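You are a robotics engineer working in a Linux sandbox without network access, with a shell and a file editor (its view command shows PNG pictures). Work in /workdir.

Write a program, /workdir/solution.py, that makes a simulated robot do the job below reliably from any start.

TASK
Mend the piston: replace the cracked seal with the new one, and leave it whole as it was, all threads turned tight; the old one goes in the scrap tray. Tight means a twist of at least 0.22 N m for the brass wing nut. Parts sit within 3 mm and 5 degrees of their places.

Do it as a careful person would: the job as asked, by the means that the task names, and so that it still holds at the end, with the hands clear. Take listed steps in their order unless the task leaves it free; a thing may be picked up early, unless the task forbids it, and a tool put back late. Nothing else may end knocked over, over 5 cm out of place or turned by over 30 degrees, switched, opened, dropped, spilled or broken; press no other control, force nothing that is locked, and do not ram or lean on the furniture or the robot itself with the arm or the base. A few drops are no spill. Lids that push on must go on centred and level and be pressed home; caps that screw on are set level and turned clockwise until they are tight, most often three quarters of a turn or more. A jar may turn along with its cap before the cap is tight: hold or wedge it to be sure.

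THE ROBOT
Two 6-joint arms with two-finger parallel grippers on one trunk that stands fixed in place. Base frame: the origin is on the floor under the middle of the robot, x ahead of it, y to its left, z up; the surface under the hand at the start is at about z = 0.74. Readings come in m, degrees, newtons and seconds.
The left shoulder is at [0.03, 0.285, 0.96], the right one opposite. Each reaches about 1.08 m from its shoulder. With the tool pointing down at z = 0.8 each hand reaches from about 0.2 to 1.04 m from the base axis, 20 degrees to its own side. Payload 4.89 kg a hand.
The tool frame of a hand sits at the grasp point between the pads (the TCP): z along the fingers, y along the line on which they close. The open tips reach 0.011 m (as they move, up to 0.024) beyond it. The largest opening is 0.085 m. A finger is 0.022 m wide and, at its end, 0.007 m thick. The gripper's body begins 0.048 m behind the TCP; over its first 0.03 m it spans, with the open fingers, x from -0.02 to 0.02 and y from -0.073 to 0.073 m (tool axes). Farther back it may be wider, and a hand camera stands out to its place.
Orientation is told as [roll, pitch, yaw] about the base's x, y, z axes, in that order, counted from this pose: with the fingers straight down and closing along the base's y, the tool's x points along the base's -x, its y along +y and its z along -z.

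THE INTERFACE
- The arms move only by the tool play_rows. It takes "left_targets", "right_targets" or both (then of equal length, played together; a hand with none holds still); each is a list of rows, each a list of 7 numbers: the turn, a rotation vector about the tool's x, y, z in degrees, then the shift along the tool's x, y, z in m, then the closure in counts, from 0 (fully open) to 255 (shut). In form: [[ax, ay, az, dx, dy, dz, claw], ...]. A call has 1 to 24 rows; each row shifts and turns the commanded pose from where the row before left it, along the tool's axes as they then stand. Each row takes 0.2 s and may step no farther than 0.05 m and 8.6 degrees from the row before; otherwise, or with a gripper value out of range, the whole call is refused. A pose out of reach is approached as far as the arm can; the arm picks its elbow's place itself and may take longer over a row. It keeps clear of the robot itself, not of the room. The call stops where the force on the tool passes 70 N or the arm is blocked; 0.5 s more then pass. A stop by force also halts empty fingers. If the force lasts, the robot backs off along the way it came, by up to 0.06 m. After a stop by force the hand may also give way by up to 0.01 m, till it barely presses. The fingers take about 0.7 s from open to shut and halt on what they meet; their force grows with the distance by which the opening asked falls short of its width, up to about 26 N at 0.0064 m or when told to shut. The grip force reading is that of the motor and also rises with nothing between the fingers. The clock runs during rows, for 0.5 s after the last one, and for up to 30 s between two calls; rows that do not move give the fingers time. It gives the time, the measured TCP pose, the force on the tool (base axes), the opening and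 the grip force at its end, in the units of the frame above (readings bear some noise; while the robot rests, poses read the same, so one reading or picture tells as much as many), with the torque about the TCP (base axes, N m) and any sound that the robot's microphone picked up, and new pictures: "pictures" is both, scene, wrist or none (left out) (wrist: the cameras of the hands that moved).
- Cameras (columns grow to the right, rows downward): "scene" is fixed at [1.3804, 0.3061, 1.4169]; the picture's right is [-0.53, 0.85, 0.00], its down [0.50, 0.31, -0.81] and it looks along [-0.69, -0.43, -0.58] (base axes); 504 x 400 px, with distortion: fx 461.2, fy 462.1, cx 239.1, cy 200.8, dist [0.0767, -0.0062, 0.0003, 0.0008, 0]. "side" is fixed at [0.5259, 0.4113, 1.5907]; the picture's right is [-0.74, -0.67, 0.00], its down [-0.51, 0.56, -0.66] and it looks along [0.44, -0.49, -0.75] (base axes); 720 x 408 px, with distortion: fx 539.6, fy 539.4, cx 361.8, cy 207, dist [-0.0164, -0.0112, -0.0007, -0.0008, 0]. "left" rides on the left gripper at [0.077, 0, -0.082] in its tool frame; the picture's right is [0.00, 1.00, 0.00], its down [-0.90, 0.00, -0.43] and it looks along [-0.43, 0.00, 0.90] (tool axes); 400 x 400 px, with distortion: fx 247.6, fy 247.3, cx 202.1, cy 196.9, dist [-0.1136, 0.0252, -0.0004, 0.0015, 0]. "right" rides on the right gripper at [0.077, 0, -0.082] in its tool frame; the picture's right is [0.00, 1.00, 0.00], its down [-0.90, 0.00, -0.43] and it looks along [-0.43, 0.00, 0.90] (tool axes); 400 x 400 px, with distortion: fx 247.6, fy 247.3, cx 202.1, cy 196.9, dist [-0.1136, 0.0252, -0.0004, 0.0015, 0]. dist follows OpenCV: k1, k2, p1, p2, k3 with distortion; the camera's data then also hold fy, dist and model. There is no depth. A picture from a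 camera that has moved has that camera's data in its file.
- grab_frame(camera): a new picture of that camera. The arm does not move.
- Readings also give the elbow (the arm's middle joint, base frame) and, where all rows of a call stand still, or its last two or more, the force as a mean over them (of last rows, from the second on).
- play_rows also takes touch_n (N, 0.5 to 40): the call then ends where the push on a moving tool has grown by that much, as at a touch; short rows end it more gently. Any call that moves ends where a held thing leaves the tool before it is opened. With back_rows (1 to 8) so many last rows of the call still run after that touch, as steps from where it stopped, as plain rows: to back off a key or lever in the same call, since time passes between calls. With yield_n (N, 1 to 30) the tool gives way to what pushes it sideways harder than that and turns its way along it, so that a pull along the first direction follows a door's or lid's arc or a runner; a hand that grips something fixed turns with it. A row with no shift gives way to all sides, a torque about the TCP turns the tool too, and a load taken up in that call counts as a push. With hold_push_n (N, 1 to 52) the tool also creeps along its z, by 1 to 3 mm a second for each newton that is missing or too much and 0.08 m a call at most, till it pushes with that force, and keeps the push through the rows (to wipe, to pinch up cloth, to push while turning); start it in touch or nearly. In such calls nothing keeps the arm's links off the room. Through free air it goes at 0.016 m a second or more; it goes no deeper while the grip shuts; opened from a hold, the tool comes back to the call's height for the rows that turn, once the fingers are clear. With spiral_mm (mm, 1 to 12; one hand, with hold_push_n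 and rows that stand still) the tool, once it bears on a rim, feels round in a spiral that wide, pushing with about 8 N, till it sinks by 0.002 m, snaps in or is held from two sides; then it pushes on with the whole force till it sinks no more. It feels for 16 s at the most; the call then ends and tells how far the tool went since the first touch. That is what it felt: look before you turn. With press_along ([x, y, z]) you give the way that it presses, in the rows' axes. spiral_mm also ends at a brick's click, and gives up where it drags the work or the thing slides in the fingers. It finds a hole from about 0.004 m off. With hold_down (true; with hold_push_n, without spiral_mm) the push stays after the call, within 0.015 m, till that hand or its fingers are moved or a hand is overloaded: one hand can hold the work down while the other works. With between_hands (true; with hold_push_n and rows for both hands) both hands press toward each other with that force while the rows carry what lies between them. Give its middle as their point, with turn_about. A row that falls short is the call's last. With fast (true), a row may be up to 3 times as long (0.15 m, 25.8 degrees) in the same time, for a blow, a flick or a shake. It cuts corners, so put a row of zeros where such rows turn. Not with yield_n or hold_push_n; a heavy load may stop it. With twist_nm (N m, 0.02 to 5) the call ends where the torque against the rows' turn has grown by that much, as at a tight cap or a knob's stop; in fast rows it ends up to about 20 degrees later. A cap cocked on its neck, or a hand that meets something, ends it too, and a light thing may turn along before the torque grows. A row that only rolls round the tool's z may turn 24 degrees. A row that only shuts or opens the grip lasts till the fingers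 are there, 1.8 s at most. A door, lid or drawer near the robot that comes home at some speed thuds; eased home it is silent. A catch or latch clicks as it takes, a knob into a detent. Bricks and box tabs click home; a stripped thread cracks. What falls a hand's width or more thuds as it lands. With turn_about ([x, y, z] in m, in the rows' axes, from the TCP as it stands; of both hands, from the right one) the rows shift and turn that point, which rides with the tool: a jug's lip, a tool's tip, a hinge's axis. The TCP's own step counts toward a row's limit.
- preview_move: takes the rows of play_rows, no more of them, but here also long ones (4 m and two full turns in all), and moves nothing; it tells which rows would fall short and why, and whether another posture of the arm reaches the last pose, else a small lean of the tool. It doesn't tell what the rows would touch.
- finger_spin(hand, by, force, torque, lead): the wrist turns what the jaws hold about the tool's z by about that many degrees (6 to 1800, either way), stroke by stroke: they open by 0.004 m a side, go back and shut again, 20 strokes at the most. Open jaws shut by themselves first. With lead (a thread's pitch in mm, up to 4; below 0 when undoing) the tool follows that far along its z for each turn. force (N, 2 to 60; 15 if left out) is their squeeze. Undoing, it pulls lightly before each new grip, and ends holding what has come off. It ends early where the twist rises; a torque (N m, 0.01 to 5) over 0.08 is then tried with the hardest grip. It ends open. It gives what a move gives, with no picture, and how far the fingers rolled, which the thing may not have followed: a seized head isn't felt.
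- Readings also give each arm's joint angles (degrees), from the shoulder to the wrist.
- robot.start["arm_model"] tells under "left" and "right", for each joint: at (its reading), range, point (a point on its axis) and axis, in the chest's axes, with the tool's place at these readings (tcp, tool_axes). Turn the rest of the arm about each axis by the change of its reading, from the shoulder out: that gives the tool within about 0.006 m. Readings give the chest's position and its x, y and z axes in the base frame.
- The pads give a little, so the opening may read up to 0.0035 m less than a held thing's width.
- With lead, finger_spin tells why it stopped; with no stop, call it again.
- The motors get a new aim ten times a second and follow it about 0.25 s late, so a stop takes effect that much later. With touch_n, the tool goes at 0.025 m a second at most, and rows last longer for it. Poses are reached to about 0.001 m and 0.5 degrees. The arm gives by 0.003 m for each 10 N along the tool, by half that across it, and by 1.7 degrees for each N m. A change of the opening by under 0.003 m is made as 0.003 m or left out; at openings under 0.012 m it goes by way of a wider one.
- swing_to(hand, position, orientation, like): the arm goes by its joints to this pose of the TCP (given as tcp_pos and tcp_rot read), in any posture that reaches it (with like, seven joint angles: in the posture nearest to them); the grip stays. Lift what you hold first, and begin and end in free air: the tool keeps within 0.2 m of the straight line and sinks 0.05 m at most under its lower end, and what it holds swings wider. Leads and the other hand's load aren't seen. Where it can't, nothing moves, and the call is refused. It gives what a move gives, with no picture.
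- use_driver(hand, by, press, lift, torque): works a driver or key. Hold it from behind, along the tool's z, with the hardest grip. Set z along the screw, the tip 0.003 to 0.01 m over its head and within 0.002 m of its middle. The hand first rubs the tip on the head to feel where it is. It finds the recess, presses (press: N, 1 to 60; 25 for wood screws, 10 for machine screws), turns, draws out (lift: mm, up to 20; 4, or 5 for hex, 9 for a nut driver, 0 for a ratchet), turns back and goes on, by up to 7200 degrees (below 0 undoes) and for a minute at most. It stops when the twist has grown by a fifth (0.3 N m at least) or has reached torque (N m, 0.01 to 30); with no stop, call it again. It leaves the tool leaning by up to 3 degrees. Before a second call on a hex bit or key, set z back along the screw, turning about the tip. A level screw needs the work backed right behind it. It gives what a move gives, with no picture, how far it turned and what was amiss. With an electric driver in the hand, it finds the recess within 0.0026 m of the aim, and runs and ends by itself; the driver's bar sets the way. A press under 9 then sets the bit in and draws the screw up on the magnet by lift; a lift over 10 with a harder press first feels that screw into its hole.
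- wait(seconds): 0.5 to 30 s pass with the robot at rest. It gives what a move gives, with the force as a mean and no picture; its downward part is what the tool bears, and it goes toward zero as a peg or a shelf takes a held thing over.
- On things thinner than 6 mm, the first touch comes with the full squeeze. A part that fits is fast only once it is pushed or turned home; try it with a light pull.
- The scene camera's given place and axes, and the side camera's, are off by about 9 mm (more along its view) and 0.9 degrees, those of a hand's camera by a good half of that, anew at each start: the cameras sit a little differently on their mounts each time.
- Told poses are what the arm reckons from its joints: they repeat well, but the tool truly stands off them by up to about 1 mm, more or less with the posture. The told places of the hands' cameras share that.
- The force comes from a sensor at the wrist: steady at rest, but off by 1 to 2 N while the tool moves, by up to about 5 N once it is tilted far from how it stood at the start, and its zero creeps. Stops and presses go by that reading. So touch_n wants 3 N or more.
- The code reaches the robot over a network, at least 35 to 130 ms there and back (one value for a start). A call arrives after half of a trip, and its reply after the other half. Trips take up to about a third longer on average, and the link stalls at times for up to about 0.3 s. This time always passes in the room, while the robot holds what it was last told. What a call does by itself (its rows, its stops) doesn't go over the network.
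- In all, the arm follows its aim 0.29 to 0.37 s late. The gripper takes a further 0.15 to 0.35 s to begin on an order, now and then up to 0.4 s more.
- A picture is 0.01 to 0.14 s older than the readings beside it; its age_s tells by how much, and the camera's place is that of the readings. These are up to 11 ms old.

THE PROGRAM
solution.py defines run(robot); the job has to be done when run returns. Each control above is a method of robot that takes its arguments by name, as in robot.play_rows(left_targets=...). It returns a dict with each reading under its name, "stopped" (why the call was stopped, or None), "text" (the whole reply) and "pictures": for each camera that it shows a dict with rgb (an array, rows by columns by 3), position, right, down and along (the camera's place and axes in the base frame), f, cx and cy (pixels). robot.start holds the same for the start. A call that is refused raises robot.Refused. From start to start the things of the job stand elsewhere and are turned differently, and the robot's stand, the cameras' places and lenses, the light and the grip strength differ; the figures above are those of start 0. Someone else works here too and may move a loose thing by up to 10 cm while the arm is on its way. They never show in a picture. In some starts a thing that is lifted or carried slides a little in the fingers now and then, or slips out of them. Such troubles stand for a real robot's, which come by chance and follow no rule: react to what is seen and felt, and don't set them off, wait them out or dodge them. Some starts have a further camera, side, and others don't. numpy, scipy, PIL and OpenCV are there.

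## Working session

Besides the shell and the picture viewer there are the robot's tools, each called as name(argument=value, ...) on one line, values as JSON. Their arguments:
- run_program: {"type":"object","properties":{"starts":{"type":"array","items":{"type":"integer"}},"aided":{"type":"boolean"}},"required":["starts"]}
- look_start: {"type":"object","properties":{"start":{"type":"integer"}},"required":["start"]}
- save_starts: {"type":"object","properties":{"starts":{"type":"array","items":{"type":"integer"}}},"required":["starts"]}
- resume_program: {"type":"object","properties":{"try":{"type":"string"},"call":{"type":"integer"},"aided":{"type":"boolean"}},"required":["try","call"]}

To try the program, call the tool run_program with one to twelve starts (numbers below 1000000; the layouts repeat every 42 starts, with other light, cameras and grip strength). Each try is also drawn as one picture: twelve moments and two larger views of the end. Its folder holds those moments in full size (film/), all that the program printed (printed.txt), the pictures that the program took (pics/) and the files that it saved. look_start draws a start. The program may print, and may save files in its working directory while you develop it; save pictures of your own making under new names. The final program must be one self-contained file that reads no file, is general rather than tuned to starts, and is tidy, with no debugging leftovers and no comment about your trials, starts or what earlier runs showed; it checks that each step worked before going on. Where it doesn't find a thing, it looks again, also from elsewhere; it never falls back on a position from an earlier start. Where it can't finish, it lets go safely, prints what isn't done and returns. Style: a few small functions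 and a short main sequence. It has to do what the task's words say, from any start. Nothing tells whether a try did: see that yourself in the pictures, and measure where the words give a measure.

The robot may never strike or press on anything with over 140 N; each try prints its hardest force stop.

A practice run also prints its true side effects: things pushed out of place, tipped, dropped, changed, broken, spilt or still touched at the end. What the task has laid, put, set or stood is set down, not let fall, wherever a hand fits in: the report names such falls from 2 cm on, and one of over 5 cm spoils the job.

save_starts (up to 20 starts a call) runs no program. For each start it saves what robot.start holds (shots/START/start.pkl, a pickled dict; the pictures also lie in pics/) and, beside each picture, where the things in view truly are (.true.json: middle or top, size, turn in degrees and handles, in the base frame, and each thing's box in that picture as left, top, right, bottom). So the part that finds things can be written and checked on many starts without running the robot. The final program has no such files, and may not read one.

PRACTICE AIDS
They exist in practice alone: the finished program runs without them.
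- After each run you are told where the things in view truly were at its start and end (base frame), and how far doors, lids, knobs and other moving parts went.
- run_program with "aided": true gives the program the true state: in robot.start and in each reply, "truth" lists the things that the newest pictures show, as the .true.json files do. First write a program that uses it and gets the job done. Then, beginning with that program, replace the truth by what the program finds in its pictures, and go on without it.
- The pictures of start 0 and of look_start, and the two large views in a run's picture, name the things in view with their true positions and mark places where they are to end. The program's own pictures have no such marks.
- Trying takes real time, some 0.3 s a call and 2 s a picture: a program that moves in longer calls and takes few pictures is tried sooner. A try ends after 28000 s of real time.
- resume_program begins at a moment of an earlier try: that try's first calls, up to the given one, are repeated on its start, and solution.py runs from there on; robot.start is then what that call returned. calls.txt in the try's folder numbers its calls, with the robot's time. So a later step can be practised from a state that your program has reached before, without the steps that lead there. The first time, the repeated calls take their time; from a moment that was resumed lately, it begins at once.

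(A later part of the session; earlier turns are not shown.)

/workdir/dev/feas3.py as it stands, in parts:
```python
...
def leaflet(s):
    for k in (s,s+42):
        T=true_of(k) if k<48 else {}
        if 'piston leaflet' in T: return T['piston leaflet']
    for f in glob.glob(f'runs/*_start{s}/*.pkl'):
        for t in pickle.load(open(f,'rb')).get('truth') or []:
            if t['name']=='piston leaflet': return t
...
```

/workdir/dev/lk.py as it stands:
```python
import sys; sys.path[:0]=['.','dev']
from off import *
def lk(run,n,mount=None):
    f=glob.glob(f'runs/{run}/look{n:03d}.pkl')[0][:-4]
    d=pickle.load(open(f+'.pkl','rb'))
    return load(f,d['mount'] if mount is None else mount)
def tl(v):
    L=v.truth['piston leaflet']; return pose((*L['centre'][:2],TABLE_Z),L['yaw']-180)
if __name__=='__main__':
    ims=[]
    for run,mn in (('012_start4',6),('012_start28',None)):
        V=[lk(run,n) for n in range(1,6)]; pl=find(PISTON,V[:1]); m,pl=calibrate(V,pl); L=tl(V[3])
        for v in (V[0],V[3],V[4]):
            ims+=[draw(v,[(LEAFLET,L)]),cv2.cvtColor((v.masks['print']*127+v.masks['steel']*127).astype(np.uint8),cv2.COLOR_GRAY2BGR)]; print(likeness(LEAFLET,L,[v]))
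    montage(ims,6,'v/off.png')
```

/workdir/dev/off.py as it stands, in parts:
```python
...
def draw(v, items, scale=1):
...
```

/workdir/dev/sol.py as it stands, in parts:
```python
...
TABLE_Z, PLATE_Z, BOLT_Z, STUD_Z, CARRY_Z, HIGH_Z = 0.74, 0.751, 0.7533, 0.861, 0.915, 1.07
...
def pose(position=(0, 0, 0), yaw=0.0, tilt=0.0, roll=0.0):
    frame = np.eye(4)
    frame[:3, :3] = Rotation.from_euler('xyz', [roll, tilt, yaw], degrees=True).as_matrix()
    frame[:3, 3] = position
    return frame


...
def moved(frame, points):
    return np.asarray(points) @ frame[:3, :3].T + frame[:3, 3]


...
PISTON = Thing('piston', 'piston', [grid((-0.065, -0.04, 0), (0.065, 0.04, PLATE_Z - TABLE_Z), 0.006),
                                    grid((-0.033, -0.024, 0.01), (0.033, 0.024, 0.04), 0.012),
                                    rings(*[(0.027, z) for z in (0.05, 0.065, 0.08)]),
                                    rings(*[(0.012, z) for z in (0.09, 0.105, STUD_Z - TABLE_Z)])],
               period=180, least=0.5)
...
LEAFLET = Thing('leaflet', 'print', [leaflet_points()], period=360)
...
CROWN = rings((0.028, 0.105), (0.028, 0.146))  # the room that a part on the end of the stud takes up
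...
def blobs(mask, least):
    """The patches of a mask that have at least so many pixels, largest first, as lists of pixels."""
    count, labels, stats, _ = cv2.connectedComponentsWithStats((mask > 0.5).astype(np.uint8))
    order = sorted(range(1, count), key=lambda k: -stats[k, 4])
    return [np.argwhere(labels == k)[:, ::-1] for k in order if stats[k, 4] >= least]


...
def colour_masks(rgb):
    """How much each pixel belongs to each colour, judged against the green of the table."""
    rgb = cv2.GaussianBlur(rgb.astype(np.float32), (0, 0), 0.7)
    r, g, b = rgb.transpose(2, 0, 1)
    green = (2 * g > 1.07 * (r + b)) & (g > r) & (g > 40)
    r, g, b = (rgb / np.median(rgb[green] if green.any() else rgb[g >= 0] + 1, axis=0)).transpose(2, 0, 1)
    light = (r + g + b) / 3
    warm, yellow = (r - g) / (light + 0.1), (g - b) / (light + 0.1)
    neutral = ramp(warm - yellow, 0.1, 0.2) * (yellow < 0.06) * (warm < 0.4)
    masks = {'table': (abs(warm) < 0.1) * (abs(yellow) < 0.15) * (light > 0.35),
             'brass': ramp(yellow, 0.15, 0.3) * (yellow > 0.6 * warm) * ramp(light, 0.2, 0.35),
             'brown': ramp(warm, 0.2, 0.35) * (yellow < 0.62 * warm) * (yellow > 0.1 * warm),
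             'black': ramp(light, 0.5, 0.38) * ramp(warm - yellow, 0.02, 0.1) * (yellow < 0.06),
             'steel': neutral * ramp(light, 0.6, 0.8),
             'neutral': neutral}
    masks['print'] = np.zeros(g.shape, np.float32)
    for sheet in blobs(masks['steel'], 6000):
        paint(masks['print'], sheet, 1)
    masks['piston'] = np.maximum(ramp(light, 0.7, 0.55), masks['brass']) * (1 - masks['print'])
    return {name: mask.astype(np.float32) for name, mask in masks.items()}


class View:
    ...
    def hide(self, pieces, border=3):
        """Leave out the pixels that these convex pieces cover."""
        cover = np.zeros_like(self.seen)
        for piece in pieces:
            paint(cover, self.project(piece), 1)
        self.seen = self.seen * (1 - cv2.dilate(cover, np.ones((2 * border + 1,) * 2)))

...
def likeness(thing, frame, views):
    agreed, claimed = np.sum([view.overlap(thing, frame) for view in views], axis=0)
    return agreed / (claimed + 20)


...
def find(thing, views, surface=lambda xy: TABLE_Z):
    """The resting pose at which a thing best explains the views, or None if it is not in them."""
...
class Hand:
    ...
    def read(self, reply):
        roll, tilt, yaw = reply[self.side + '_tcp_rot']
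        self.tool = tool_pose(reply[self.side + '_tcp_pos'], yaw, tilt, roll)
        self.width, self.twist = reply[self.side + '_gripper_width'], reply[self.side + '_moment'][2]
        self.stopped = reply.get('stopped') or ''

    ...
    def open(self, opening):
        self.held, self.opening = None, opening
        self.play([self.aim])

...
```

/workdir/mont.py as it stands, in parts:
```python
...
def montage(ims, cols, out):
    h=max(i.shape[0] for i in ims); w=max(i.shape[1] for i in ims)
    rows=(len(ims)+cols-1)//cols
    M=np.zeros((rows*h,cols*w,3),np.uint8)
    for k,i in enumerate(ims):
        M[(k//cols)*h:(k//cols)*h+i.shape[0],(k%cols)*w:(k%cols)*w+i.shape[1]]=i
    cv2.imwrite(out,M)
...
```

run_program(starts=[63,66,22,17,12,33,28,65,9,10,5,35], aided=true)

```text
start 63: the program ran to its end; ended at 17 s after 9 calls; force stops 0; side effects: none; picture: runs/019_start63/film.png
truly, at the start (base frame, m): new seal middle [0.68, -0.034, 0.749], turned 72.0 degrees; brass follower middle [0.78, 0.04, 0.82], turned 180.0 degrees; steel spacer middle [0.78, 0.04, 0.842], turned 180.0 degrees; brass wing nut middle [0.78, 0.04, 0.862], turned 180.0 degrees; cracked seal middle [0.78, 0.04, 0.811], turned 180.0 degrees; scrap top [0.96, 0.06, 0.744], turned 180.0 degrees; piston leaflet middle [0.863, -0.225, 0.873], turned -178.0 degrees
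truly, at the end (base frame, m): new seal middle [0.68, -0.034, 0.749], turned 72.0 degrees; brass follower middle [0.78, 0.04, 0.82], turned 180.0 degrees; steel spacer middle [0.78, 0.04, 0.842], turned 180.0 degrees; brass wing nut middle [0.78, 0.04, 0.862], turned 180.0 degrees; cracked seal middle [0.78, 0.04, 0.811], turned 180.0 degrees; scrap top [0.96, 0.06, 0.744], turned 180.0 degrees; piston leaflet middle [0.863, -0.225, 0.873], turned -178.0 degrees; scrap tray middle [0.96, 0.06, 0.754], turned 180.0 degrees

start 66: the program ran to its end; ended at 16 s after 9 calls; force stops 0; side effects: none; picture: runs/019_start66/film.png
truly, at the start (base frame, m): new seal middle [0.618, 0.003, 0.749], turned 76.0 degrees; brass follower middle [0.78, -0.01, 0.82], turned 180.0 degrees; steel spacer middle [0.78, -0.01, 0.842], turned 180.0 degrees; brass wing nut middle [0.78, -0.01, 0.862], turned 180.0 degrees; cracked seal middle [0.78, -0.01, 0.811], turned 180.0 degrees; scrap top [0.96, 0.01, 0.744], turned 180.0 degrees; piston leaflet middle [0.802, -0.246, 0.873], turned 175.0 degrees
truly, at the end (base frame, m): new seal middle [0.618, 0.003, 0.749], turned 76.0 degrees; brass follower middle [0.78, -0.01, 0.82], turned 180.0 degrees; steel spacer middle [0.78, -0.01, 0.842], turned 180.0 degrees; brass wing nut middle [0.78, -0.01, 0.862], turned 180.0 degrees; cracked seal middle [0.78, -0.01, 0.811], turned 180.0 degrees; scrap top [0.96, 0.01, 0.744], turned 180.0 degrees; piston leaflet middle [0.802, -0.246, 0.873], turned 175.0 degrees; scrap tray middle [0.96, 0.01, 0.754], turned 180.0 degrees

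start 22: the program ran to its end; ended at 14 s after 9 calls; force stops 0; side effects: none; picture: runs/019_start22/film.png
truly, at the start (base frame, m): new seal middle [0.605, -0.055, 0.749], turned -75.0 degrees; brass follower middle [0.83, -0.11, 0.82], turned -180.0 degrees; steel spacer middle [0.83, -0.11, 0.842], turned -180.0 degrees; brass wing nut middle [0.83, -0.11, 0.862], turned -180.0 degrees; cracked seal middle [0.83, -0.11, 0.811], turned 180.0 degrees; scrap top [1.01, -0.09, 0.744], turned 180.0 degrees
truly, at the end (base frame, m): new seal middle [0.605, -0.055, 0.749], turned -75.0 degrees; brass follower middle [0.83, -0.11, 0.82], turned -180.0 degrees; steel spacer middle [0.83, -0.11, 0.842], turned -180.0 degrees; brass wing nut middle [0.83, -0.11, 0.862], turned -180.0 degrees; cracked seal middle [0.83, -0.11, 0.811], turned 180.0 degrees; scrap top [1.01, -0.09, 0.744], turned 180.0 degrees

start 17: the program ran to its end; ended at 14 s after 9 calls; force stops 0; side effects: none; picture: runs/019_start17/film.png
truly, at the start (base frame, m): new seal middle [0.678, -0.077, 0.749], turned 121.0 degrees; brass follower middle [0.83, -0.11, 0.82], turned 180.0 degrees; steel spacer middle [0.83, -0.11, 0.842], turned 180.0 degrees; brass wing nut middle [0.83, -0.11, 0.862], turned 180.0 degrees; cracked seal middle [0.83, -0.11, 0.811], turned 180.0 degrees; scrap top [1.01, -0.09, 0.744], turned 180.0 degrees
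truly, at the end (base frame, m): new seal middle [0.678, -0.077, 0.749], turned 121.0 degrees; brass follower middle [0.83, -0.11, 0.82], turned 180.0 degrees; steel spacer middle [0.83, -0.11, 0.842], turned 180.0 degrees; brass wing nut middle [0.83, -0.11, 0.862], turned 180.0 degrees; cracked seal middle [0.83, -0.11, 0.811], turned 180.0 degrees; scrap top [1.01, -0.09, 0.744], turned 180.0 degrees

start 12: the program ran to its end; ended at 14 s after 9 calls; force stops 0; side effects: none; picture: runs/019_start12/film.png
truly, at the start (base frame, m): new seal middle [0.627, -0.009, 0.749], turned -118.0 degrees; brass follower middle [0.78, -0.11, 0.82], turned 180.0 degrees; steel spacer middle [0.78, -0.11, 0.842], turned 180.0 degrees; brass wing nut middle [0.78, -0.11, 0.862], turned 180.0 degrees; cracked seal middle [0.78, -0.11, 0.811], turned 180.0 degrees; scrap top [0.96, -0.09, 0.744], turned 180.0 degrees; piston leaflet middle [0.813, -0.372, 0.873], turned -163.0 degrees
truly, at the end (base frame, m): new seal middle [0.627, -0.009, 0.749], turned -118.0 degrees; brass follower middle [0.78, -0.11, 0.82], turned 180.0 degrees; steel spacer middle [0.78, -0.11, 0.842], turned 180.0 degrees; brass wing nut middle [0.78, -0.11, 0.862], turned 180.0 degrees; cracked seal middle [0.78, -0.11, 0.811], turned 180.0 degrees; scrap top [0.96, -0.09, 0.744], turned 180.0 degrees; scrap tray middle [0.96, -0.09, 0.754], turned 180.0 degrees

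start 33: the program ran to its end; ended at 14 s after 9 calls; force stops 0; side effects: none; picture: runs/019_start33/film.png
truly, at the start (base frame, m): new seal middle [0.718, 0.021, 0.749], turned 165.0 degrees; brass follower middle [0.83, -0.06, 0.82], turned 180.0 degrees; steel spacer middle [0.83, -0.06, 0.842], turned 180.0 degrees; brass wing nut middle [0.83, -0.06, 0.862], turned 180.0 degrees; cracked seal middle [0.83, -0.06, 0.811], turned 180.0 degrees; scrap top [1.01, -0.04, 0.744], turned 180.0 degrees; piston leaflet middle [0.79, -0.357, 0.873], turned -163.0 degrees
truly, at the end (base frame, m): new seal middle [0.718, 0.021, 0.749], turned 165.0 degrees; brass follower middle [0.83, -0.06, 0.82], turned 180.0 degrees; steel spacer middle [0.83, -0.06, 0.842], turned 180.0 degrees; brass wing nut middle [0.83, -0.06, 0.862], turned 180.0 degrees; cracked seal middle [0.83, -0.06, 0.811], turned 180.0 degrees; scrap top [1.01, -0.04, 0.744], turned 180.0 degrees; piston leaflet middle [0.79, -0.357, 0.873], turned -163.0 degrees

start 28: the program ran to its end; ended at 14 s after 9 calls; force stops 0; side effects: none; picture: runs/019_start28/film.png
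truly, at the start (base frame, m): new seal middle [0.594, -0.076, 0.749], turned -18.0 degrees; brass follower middle [0.83, -0.06, 0.82], turned 180.0 degrees; steel spacer middle [0.83, -0.06, 0.842], turned 180.0 degrees; brass wing nut middle [0.83, -0.06, 0.862], turned 180.0 degrees; cracked seal middle [0.83, -0.06, 0.811], turned 180.0 degrees; scrap top [1.01, -0.04, 0.744], turned 180.0 degrees
truly, at the end (base frame, m): new seal middle [0.594, -0.076, 0.749], turned -18.0 degrees; brass follower middle [0.83, -0.06, 0.82], turned 180.0 degrees; steel spacer middle [0.83, -0.06, 0.842], turned 180.0 degrees; brass wing nut middle [0.83, -0.06, 0.862], turned 180.0 degrees; cracked seal middle [0.83, -0.06, 0.811], turned 180.0 degrees; scrap top [1.01, -0.04, 0.744], turned 180.0 degrees; piston leaflet middle [0.87, -0.247, 0.873], turned 172.0 degrees; scrap tray middle [1.01, -0.04, 0.754], turned 180.0 degrees

start 65: the program ran to its end; ended at 16 s after 9 calls; force stops 0; side effects: none; picture: runs/019_start65/film.png
truly, at the start (base frame, m): new seal middle [0.72, 0.1, 0.749], turned -16.0 degrees; brass follower middle [0.78, -0.06, 0.82], turned 180.0 degrees; steel spacer middle [0.78, -0.06, 0.842], turned 180.0 degrees; brass wing nut middle [0.78, -0.06, 0.862], turned 180.0 degrees; cracked seal middle [0.78, -0.06, 0.811], turned 180.0 degrees; scrap top [0.96, -0.04, 0.744], turned 180.0 degrees
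truly, at the end (base frame, m): new seal middle [0.72, 0.1, 0.749], turned -16.0 degrees; brass follower middle [0.78, -0.06, 0.82], turned 180.0 degrees; steel spacer middle [0.78, -0.06, 0.842], turned 180.0 degrees; brass wing nut middle [0.78, -0.06, 0.862], turned 180.0 degrees; cracked seal middle [0.78, -0.06, 0.811], turned 180.0 degrees; scrap top [0.96, -0.04, 0.744], turned 180.0 degrees; piston leaflet middle [0.864, -0.279, 0.873], turned -169.0 degrees; scrap tray middle [0.96, -0.04, 0.754], turned 180.0 degrees

start 9: the program ran to its end; ended at 15 s after 9 calls; force stops 0; side effects: none; picture: runs/019_start9/film.png
truly, at the start (base frame, m): new seal middle [0.682, -0.036, 0.749], turned 154.0 degrees; brass follower middle [0.78, -0.16, 0.82], turned 180.0 degrees; steel spacer middle [0.78, -0.16, 0.842], turned 180.0 degrees; brass wing nut middle [0.78, -0.16, 0.862], turned 180.0 degrees; cracked seal middle [0.78, -0.16, 0.811], turned 180.0 degrees; scrap top [0.96, -0.14, 0.744], turned 180.0 degrees; piston leaflet middle [0.719, -0.355, 0.873], turned 174.0 degrees
truly, at the end (base frame, m): new seal middle [0.682, -0.036, 0.749], turned 154.0 degrees; brass follower middle [0.78, -0.16, 0.82], turned 180.0 degrees; steel spacer middle [0.78, -0.16, 0.842], turned 180.0 degrees; brass wing nut middle [0.78, -0.16, 0.862], turned 180.0 degrees; cracked seal middle [0.78, -0.16, 0.811], turned 180.0 degrees; scrap top [0.96, -0.14, 0.744], turned 180.0 degrees; piston leaflet middle [0.719, -0.355, 0.873], turned 174.0 degrees; scrap tray middle [0.96, -0.14, 0.754], turned 180.0 degrees

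start 10: the program ran to its end; ended at 16 s after 9 calls; force stops 0; side effects: none; picture: runs/019_start10/film.png
truly, at the start (base frame, m): new seal middle [0.617, 0.114, 0.749], turned -70.0 degrees; brass follower middle [0.78, 0.04, 0.82], turned 180.0 degrees; steel spacer middle [0.78, 0.04, 0.842], turned 180.0 degrees; brass wing nut middle [0.78, 0.04, 0.862], turned 180.0 degrees; cracked seal middle [0.78, 0.04, 0.811], turned 180.0 degrees; scrap top [0.96, 0.06, 0.744], turned 180.0 degrees; piston leaflet middle [0.835, -0.127, 0.873], turned 177.0 degrees
truly, at the end (base frame, m): new seal middle [0.617, 0.114, 0.749], turned -70.0 degrees; brass follower middle [0.78, 0.04, 0.82], turned 180.0 degrees; steel spacer middle [0.78, 0.04, 0.842], turned 180.0 degrees; brass wing nut middle [0.78, 0.04, 0.862], turned 180.0 degrees; cracked seal middle [0.78, 0.04, 0.811], turned 180.0 degrees; scrap top [0.96, 0.06, 0.744], turned 180.0 degrees; piston leaflet middle [0.835, -0.127, 0.873], turned 177.0 degrees; scrap tray middle [0.96, 0.06, 0.754], turned 180.0 degrees

start 5: the program ran to its end; ended at 15 s after 9 calls; force stops 0; side effects: none; picture: runs/019_start5/film.png
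truly, at the start (base frame, m): new seal middle [0.839, 0.095, 0.749], turned 172.0 degrees; brass follower middle [0.78, -0.01, 0.82], turned 180.0 degrees; steel spacer middle [0.78, -0.01, 0.842], turned 180.0 degrees; brass wing nut middle [0.78, -0.01, 0.862], turned 180.0 degrees; cracked seal middle [0.78, -0.01, 0.811], turned 180.0 degrees; scrap top [0.96, 0.01, 0.744], turned 180.0 degrees; piston leaflet middle [0.67, -0.191, 0.873], turned -173.0 degrees
truly, at the end (base frame, m): new seal middle [0.839, 0.095, 0.749], turned 172.0 degrees; brass follower middle [0.78, -0.01, 0.82], turned 180.0 degrees; steel spacer middle [0.78, -0.01, 0.842], turned 180.0 degrees; brass wing nut middle [0.78, -0.01, 0.862], turned 180.0 degrees; cracked seal middle [0.78, -0.01, 0.811], turned 180.0 degrees; scrap top [0.96, 0.01, 0.744], turned 180.0 degrees; piston leaflet middle [0.67, -0.191, 0.873], turned -173.0 degrees; scrap tray middle [0.96, 0.01, 0.754], turned 180.0 degrees

start 35: the program ran to its end; ended at 15 s after 9 calls; force stops 0; side effects: none; picture: runs/019_start35/film.png
truly, at the start (base frame, m): new seal middle [0.608, 0.024, 0.749], turned -122.0 degrees; brass follower middle [0.78, 0.04, 0.82], turned 180.0 degrees; steel spacer middle [0.78, 0.04, 0.842], turned 180.0 degrees; brass wing nut middle [0.78, 0.04, 0.862], turned 180.0 degrees; cracked seal middle [0.78, 0.04, 0.811], turned 180.0 degrees; scrap top [0.96, 0.06, 0.744], turned 180.0 degrees; piston leaflet middle [0.815, -0.251, 0.873], turned -159.0 degrees
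truly, at the end (base frame, m): new seal middle [0.608, 0.024, 0.749], turned -122.0 degrees; brass follower middle [0.78, 0.04, 0.82], turned 180.0 degrees; steel spacer middle [0.78, 0.04, 0.842], turned 180.0 degrees; brass wing nut middle [0.78, 0.04, 0.862], turned 180.0 degrees; cracked seal middle [0.78, 0.04, 0.811], turned 180.0 degrees; scrap top [0.96, 0.06, 0.744], turned 180.0 degrees; piston leaflet middle [0.815, -0.251, 0.873], turned -159.0 degrees; scrap tray middle [0.96, 0.06, 0.754], turned 180.0 degrees
```

```bash
cd /workdir && grep -h "leant\|blocked" runs/019_*/log.txt | cut -c1-250; head -1 -q runs/019_*/log.txt | cut -c1-200; cat > dev/lk11.py <<'E'
from lk import *
from feas3 import leaflet
def err(fr,L): 
    if fr is None: return 'none          '
    e=np.linalg.solve(L,fr); return '%4.0f %4.0f %4.0f'%(e[0,3]*1000,e[1,3]*1000,np.degrees(np.arctan2(e[1,0],e[0,0])))
ims=[]
for d in sorted(glob.glob('runs/019_*')):
    run=d[5:]; s=int(run.split('start')[1])
    V=[lk(run,n,np.eye(4)) for n in range(1,5)]
    pl=find(PISTON,V[:1]); L=leaflet(s%42); L=pose((*L['centre'][:2],TABLE_Z),L['yaw']-180)
    for v in V: v.hide([moved(pl,p) for p in PISTON.pieces[1:]+[CROWN]])
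    print(run,['%.2f'%likeness(LEAFLET,L,[v]) for v in V],*['| '+err(find(LEAFLET,W),L) for W in ([V[0],V[1]],[V[0],V[2]],[V[0],V[3]])],flush=True)
    if s in (22,17,28,5):
      for v in V:
        im=draw(v,[(LEAFLET,L)]); 
        cs=cv2.findContours((v.masks['print']>0.5).astype(np.uint8),cv2.RETR_LIST,cv2.CHAIN_APPROX_NONE)[0]; cv2.drawContours(im,cs,-1,(0,255,0),1)
        ims.append(im)
montage(ims,4,'v/off.png')
E
python3 dev/lk11.py
```

```text
   3.3 c1  play r 13  [313.5 -169.2 1129.8] [0.0 0.0] e [0.6 -0.0 -0.2] F [0.4 0.4 0.5] Mz -0.01 w 85.3 q4 110 
   2.1 c1  play r 7  [354.3 -219.7 1129.6] [0.0 -0.2] e [-0.5 0.2 -0.4] F [0.5 -0.3 0.1] Mz -0.01 w 85.1 q4 110 
   2.5 c1  play r 9  [386.1 -275.6 1129.5] [-0.0 -0.2] e [0.2 0.4 -0.5] F [-0.6 -0.1 -0.5] Mz 0.00 w 85.3 q4 110 
   1.9 c1  play r 6  [356.0 -221.6 1129.7] [-0.0 -0.1] e [0.3 -0.0 -0.5] F [0.7 0.3 0.0] Mz 0.00 w 85.3 q4 110 
   2.3 c1  play r 8  [335.4 -194.0 1129.9] [-0.0 -0.1] e [0.2 0.1 -0.1] F [0.3 0.3 0.5] Mz 0.01 w 85.0 q4 110 
   2.3 c1  play r 8  [330.2 -187.4 1130.4] [-0.2 -0.2] e [0.0 0.1 0.3] F [0.4 -0.1 -1.5] Mz -0.01 w 85.3 q4 110 
   2.9 c1  play r 11  [330.0 -188.2 1130.1] [0.0 -0.2] e [-0.0 -0.4 0.0] F [0.1 0.1 0.4] Mz 0.00 w 85.2 q4 110 
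   3.2 c1  play r 12  [364.6 -235.0 1130.2] [-0.1 -0.2] e [0.2 -0.1 0.2] F [-0.1 0.2 -0.6] Mz 0.01 w 85.1 q4 110 
   3.0 c1  play r 11  [338.5 -198.6 1130.4] [0.0 -0.2] e [-0.6 0.2 0.2] F [-0.2 0.4 -0.1] Mz 0.01 w 85.2 q4 110 
   2.4 c1  play r 8  [329.0 -185.8 1129.8] [-0.1 -0.1] e [0.1 0.3 -0.3] F [0.4 0.2 0.1] Mz -0.01 w 85.3 q4 110 
   2.7 c1  play r 10  [376.8 -256.3 1129.9] [-0.0 -0.2] e [0.4 -0.2 0.1] F [1.0 0.3 -0.2] Mz 0.00 w 85.3 q4 110 
   2.6 c1  play r 9  [378.0 -260.2 1130.1] [-0.0 -0.2] e [-0.3 -0.1 0.2] F [0.3 0.7 0.3] Mz -0.01 w 85.1 q4 110 
019_start10 ['0.95', '0.93', '0.93', '0.79'] |  -26   -4    3 |  -11   -5    2 |  -12   -8    1
019_start12 ['0.93', '0.77', '0.69', '0.89'] |    6    8    1 |   18    7    0 |  -10    7    1
019_start17 ['0.94', '0.88', '0.79', '0.84'] |    1   -6   -4 |    5    4   -1 |    5    1   -2
019_start22 ['0.00', '0.73', '0.69', '0.89'] |  -53  -52   -7 | -122  -79   14 |   -0  -50   -2
019_start28 ['0.97', '0.87', '0.76', '0.84'] |   -5   -4    1 |    3   -5    1 |    1   -5    1
019_start33 ['0.97', '0.71', '0.71', '0.83'] |   20    4   -1 |   20    4   -2 |    4    4   -1
019_start35 ['0.95', '0.89', '0.82', '0.77'] |    0   -3    1 |   -2    5   -1 |   -7   -2    1
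019_start5 ['0.98', '0.97', '0.88', '0.96'] |   -0   -1   -1 |    2   -2   -0 |    8   -1   -1
019_start63 ['0.98', '0.87', '0.81', '0.70'] |   -1   -2    0 |   -0   -2   -1 |  -10   -3    0
019_start65 ['0.98', '0.88', '0.77', '0.73'] |   -5   -0   -0 |   -6   -1   -0 |  -10    0    0
019_start66 ['0.99', '0.90', '0.76', '0.98'] |   -1    1   -0 |   -1    2    1 |    1    1   -0
019_start9 ['0.92', '0.95', '0.76', '0.92'] |   -4   -4    1 |   -8   -0    3 |   13   -3    0
```

View /workdir/v/off.png

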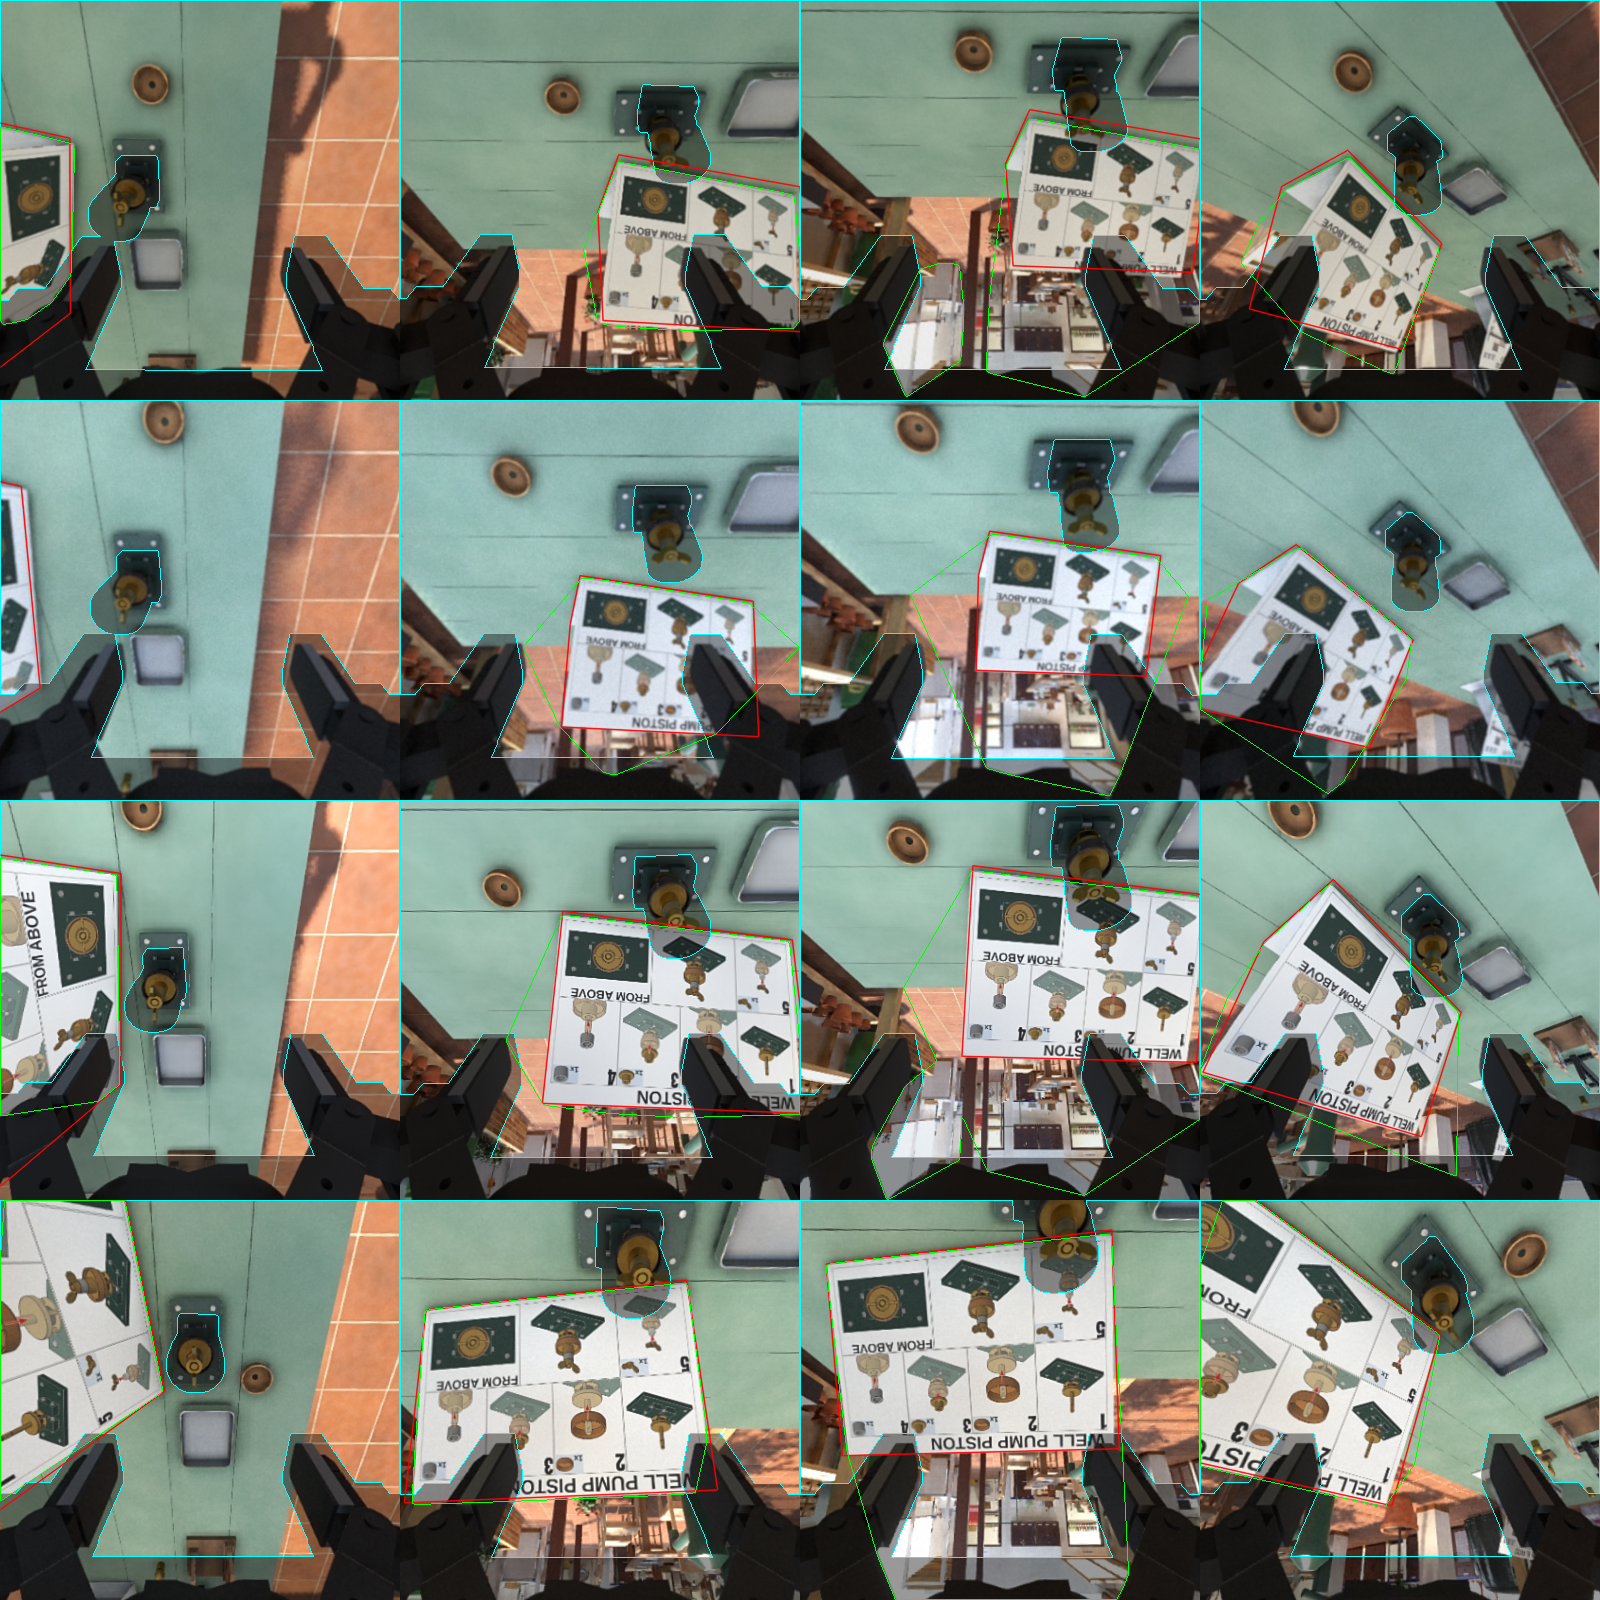

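```bash
cd /workdir && python3 - <<'E'
s=open('dev/sol.py').read()
def rep(a,b,n=1):
    global s
    assert s.count(a)==n,(a,s.count(a)); s=s.replace(a,b)
rep("""    for sheet in blobs(masks['steel'], 6000):
""","""    for sheet in blobs(cv2.morphologyEx(masks['steel'], cv2.MORPH_OPEN, np.ones((3, 3))), 1500):
""")
open('dev/sol.py','w').write(s)
E
sed -i 's/for W in (\[V\[0\],V\[1\]\],\[V\[0\],V\[2\]\],\[V\[0\],V\[3\]\])/for W in ([V[0],V[1]],[V[1]],[V[0],V[3]],[V[3]])/; s/(22,17,28,5)/(22,10,33,12)/' dev/lk11.py; python3 dev/lk11.py
```

```text
019_start10 ['0.92', '0.97', '0.92', '0.79'] |   -8   -6    1 |   -7    1    1 |   -6   -8    1 |   -6   -6    2
019_start12 ['0.78', '0.79', '0.75', '0.89'] |   -6    7    0 |   -5    7   -1 |   -9    7    0 |   -7    5   -1
019_start17 ['0.94', '0.91', '0.79', '0.79'] |    2   -8   -4 |    2  -21   -1 |    5    1   -2 |   11  -13    1
019_start22 ['0.88', '0.84', '0.81', '0.87'] |   -0    3   -2 |    0   -5   -1 |    4    5   -1 |    7   -1   -2
019_start28 ['0.93', '0.92', '0.84', '0.84'] |   -4   -5    0 |   -5   -7    1 |    1   -5    1 |    0   -5    1
019_start33 ['0.84', '0.77', '0.73', '0.83'] |    4    4   -1 |   -0   18   -5 |   -0    5   -1 |   -4   10   -0
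019_start35 ['0.89', '0.91', '0.83', '0.77'] |    2   -4   -2 |   -0    5   -1 |   -6   -3    1 |   -9    1    0
019_start5 ['0.93', '0.96', '0.88', '0.91'] |   -1   -1   -0 |    1   -6   -2 |   -2   -1   -1 |    1   -2   -2
019_start63 ['0.97', '0.95', '0.87', '0.77'] |   -2   -1   -0 |   -6    0    0 |   -4   -3    0 |   -4   -3    0
019_start65 ['0.89', '0.94', '0.86', '0.73'] |   -1   -0    0 |    1    1   -0 |   -5   -1   -0 |   -4    2    0
019_start66 ['0.99', '0.95', '0.82', '0.94'] |   -1   -0   -0 |   -1   -1   -0 |    0   -1   -1 |    1   -2   -1
019_start9 ['0.74', '0.91', '0.79', '0.90'] |   -4   -3    2 |   -2    7    2 |   -1   -1   -0 |   -6    4    0
```

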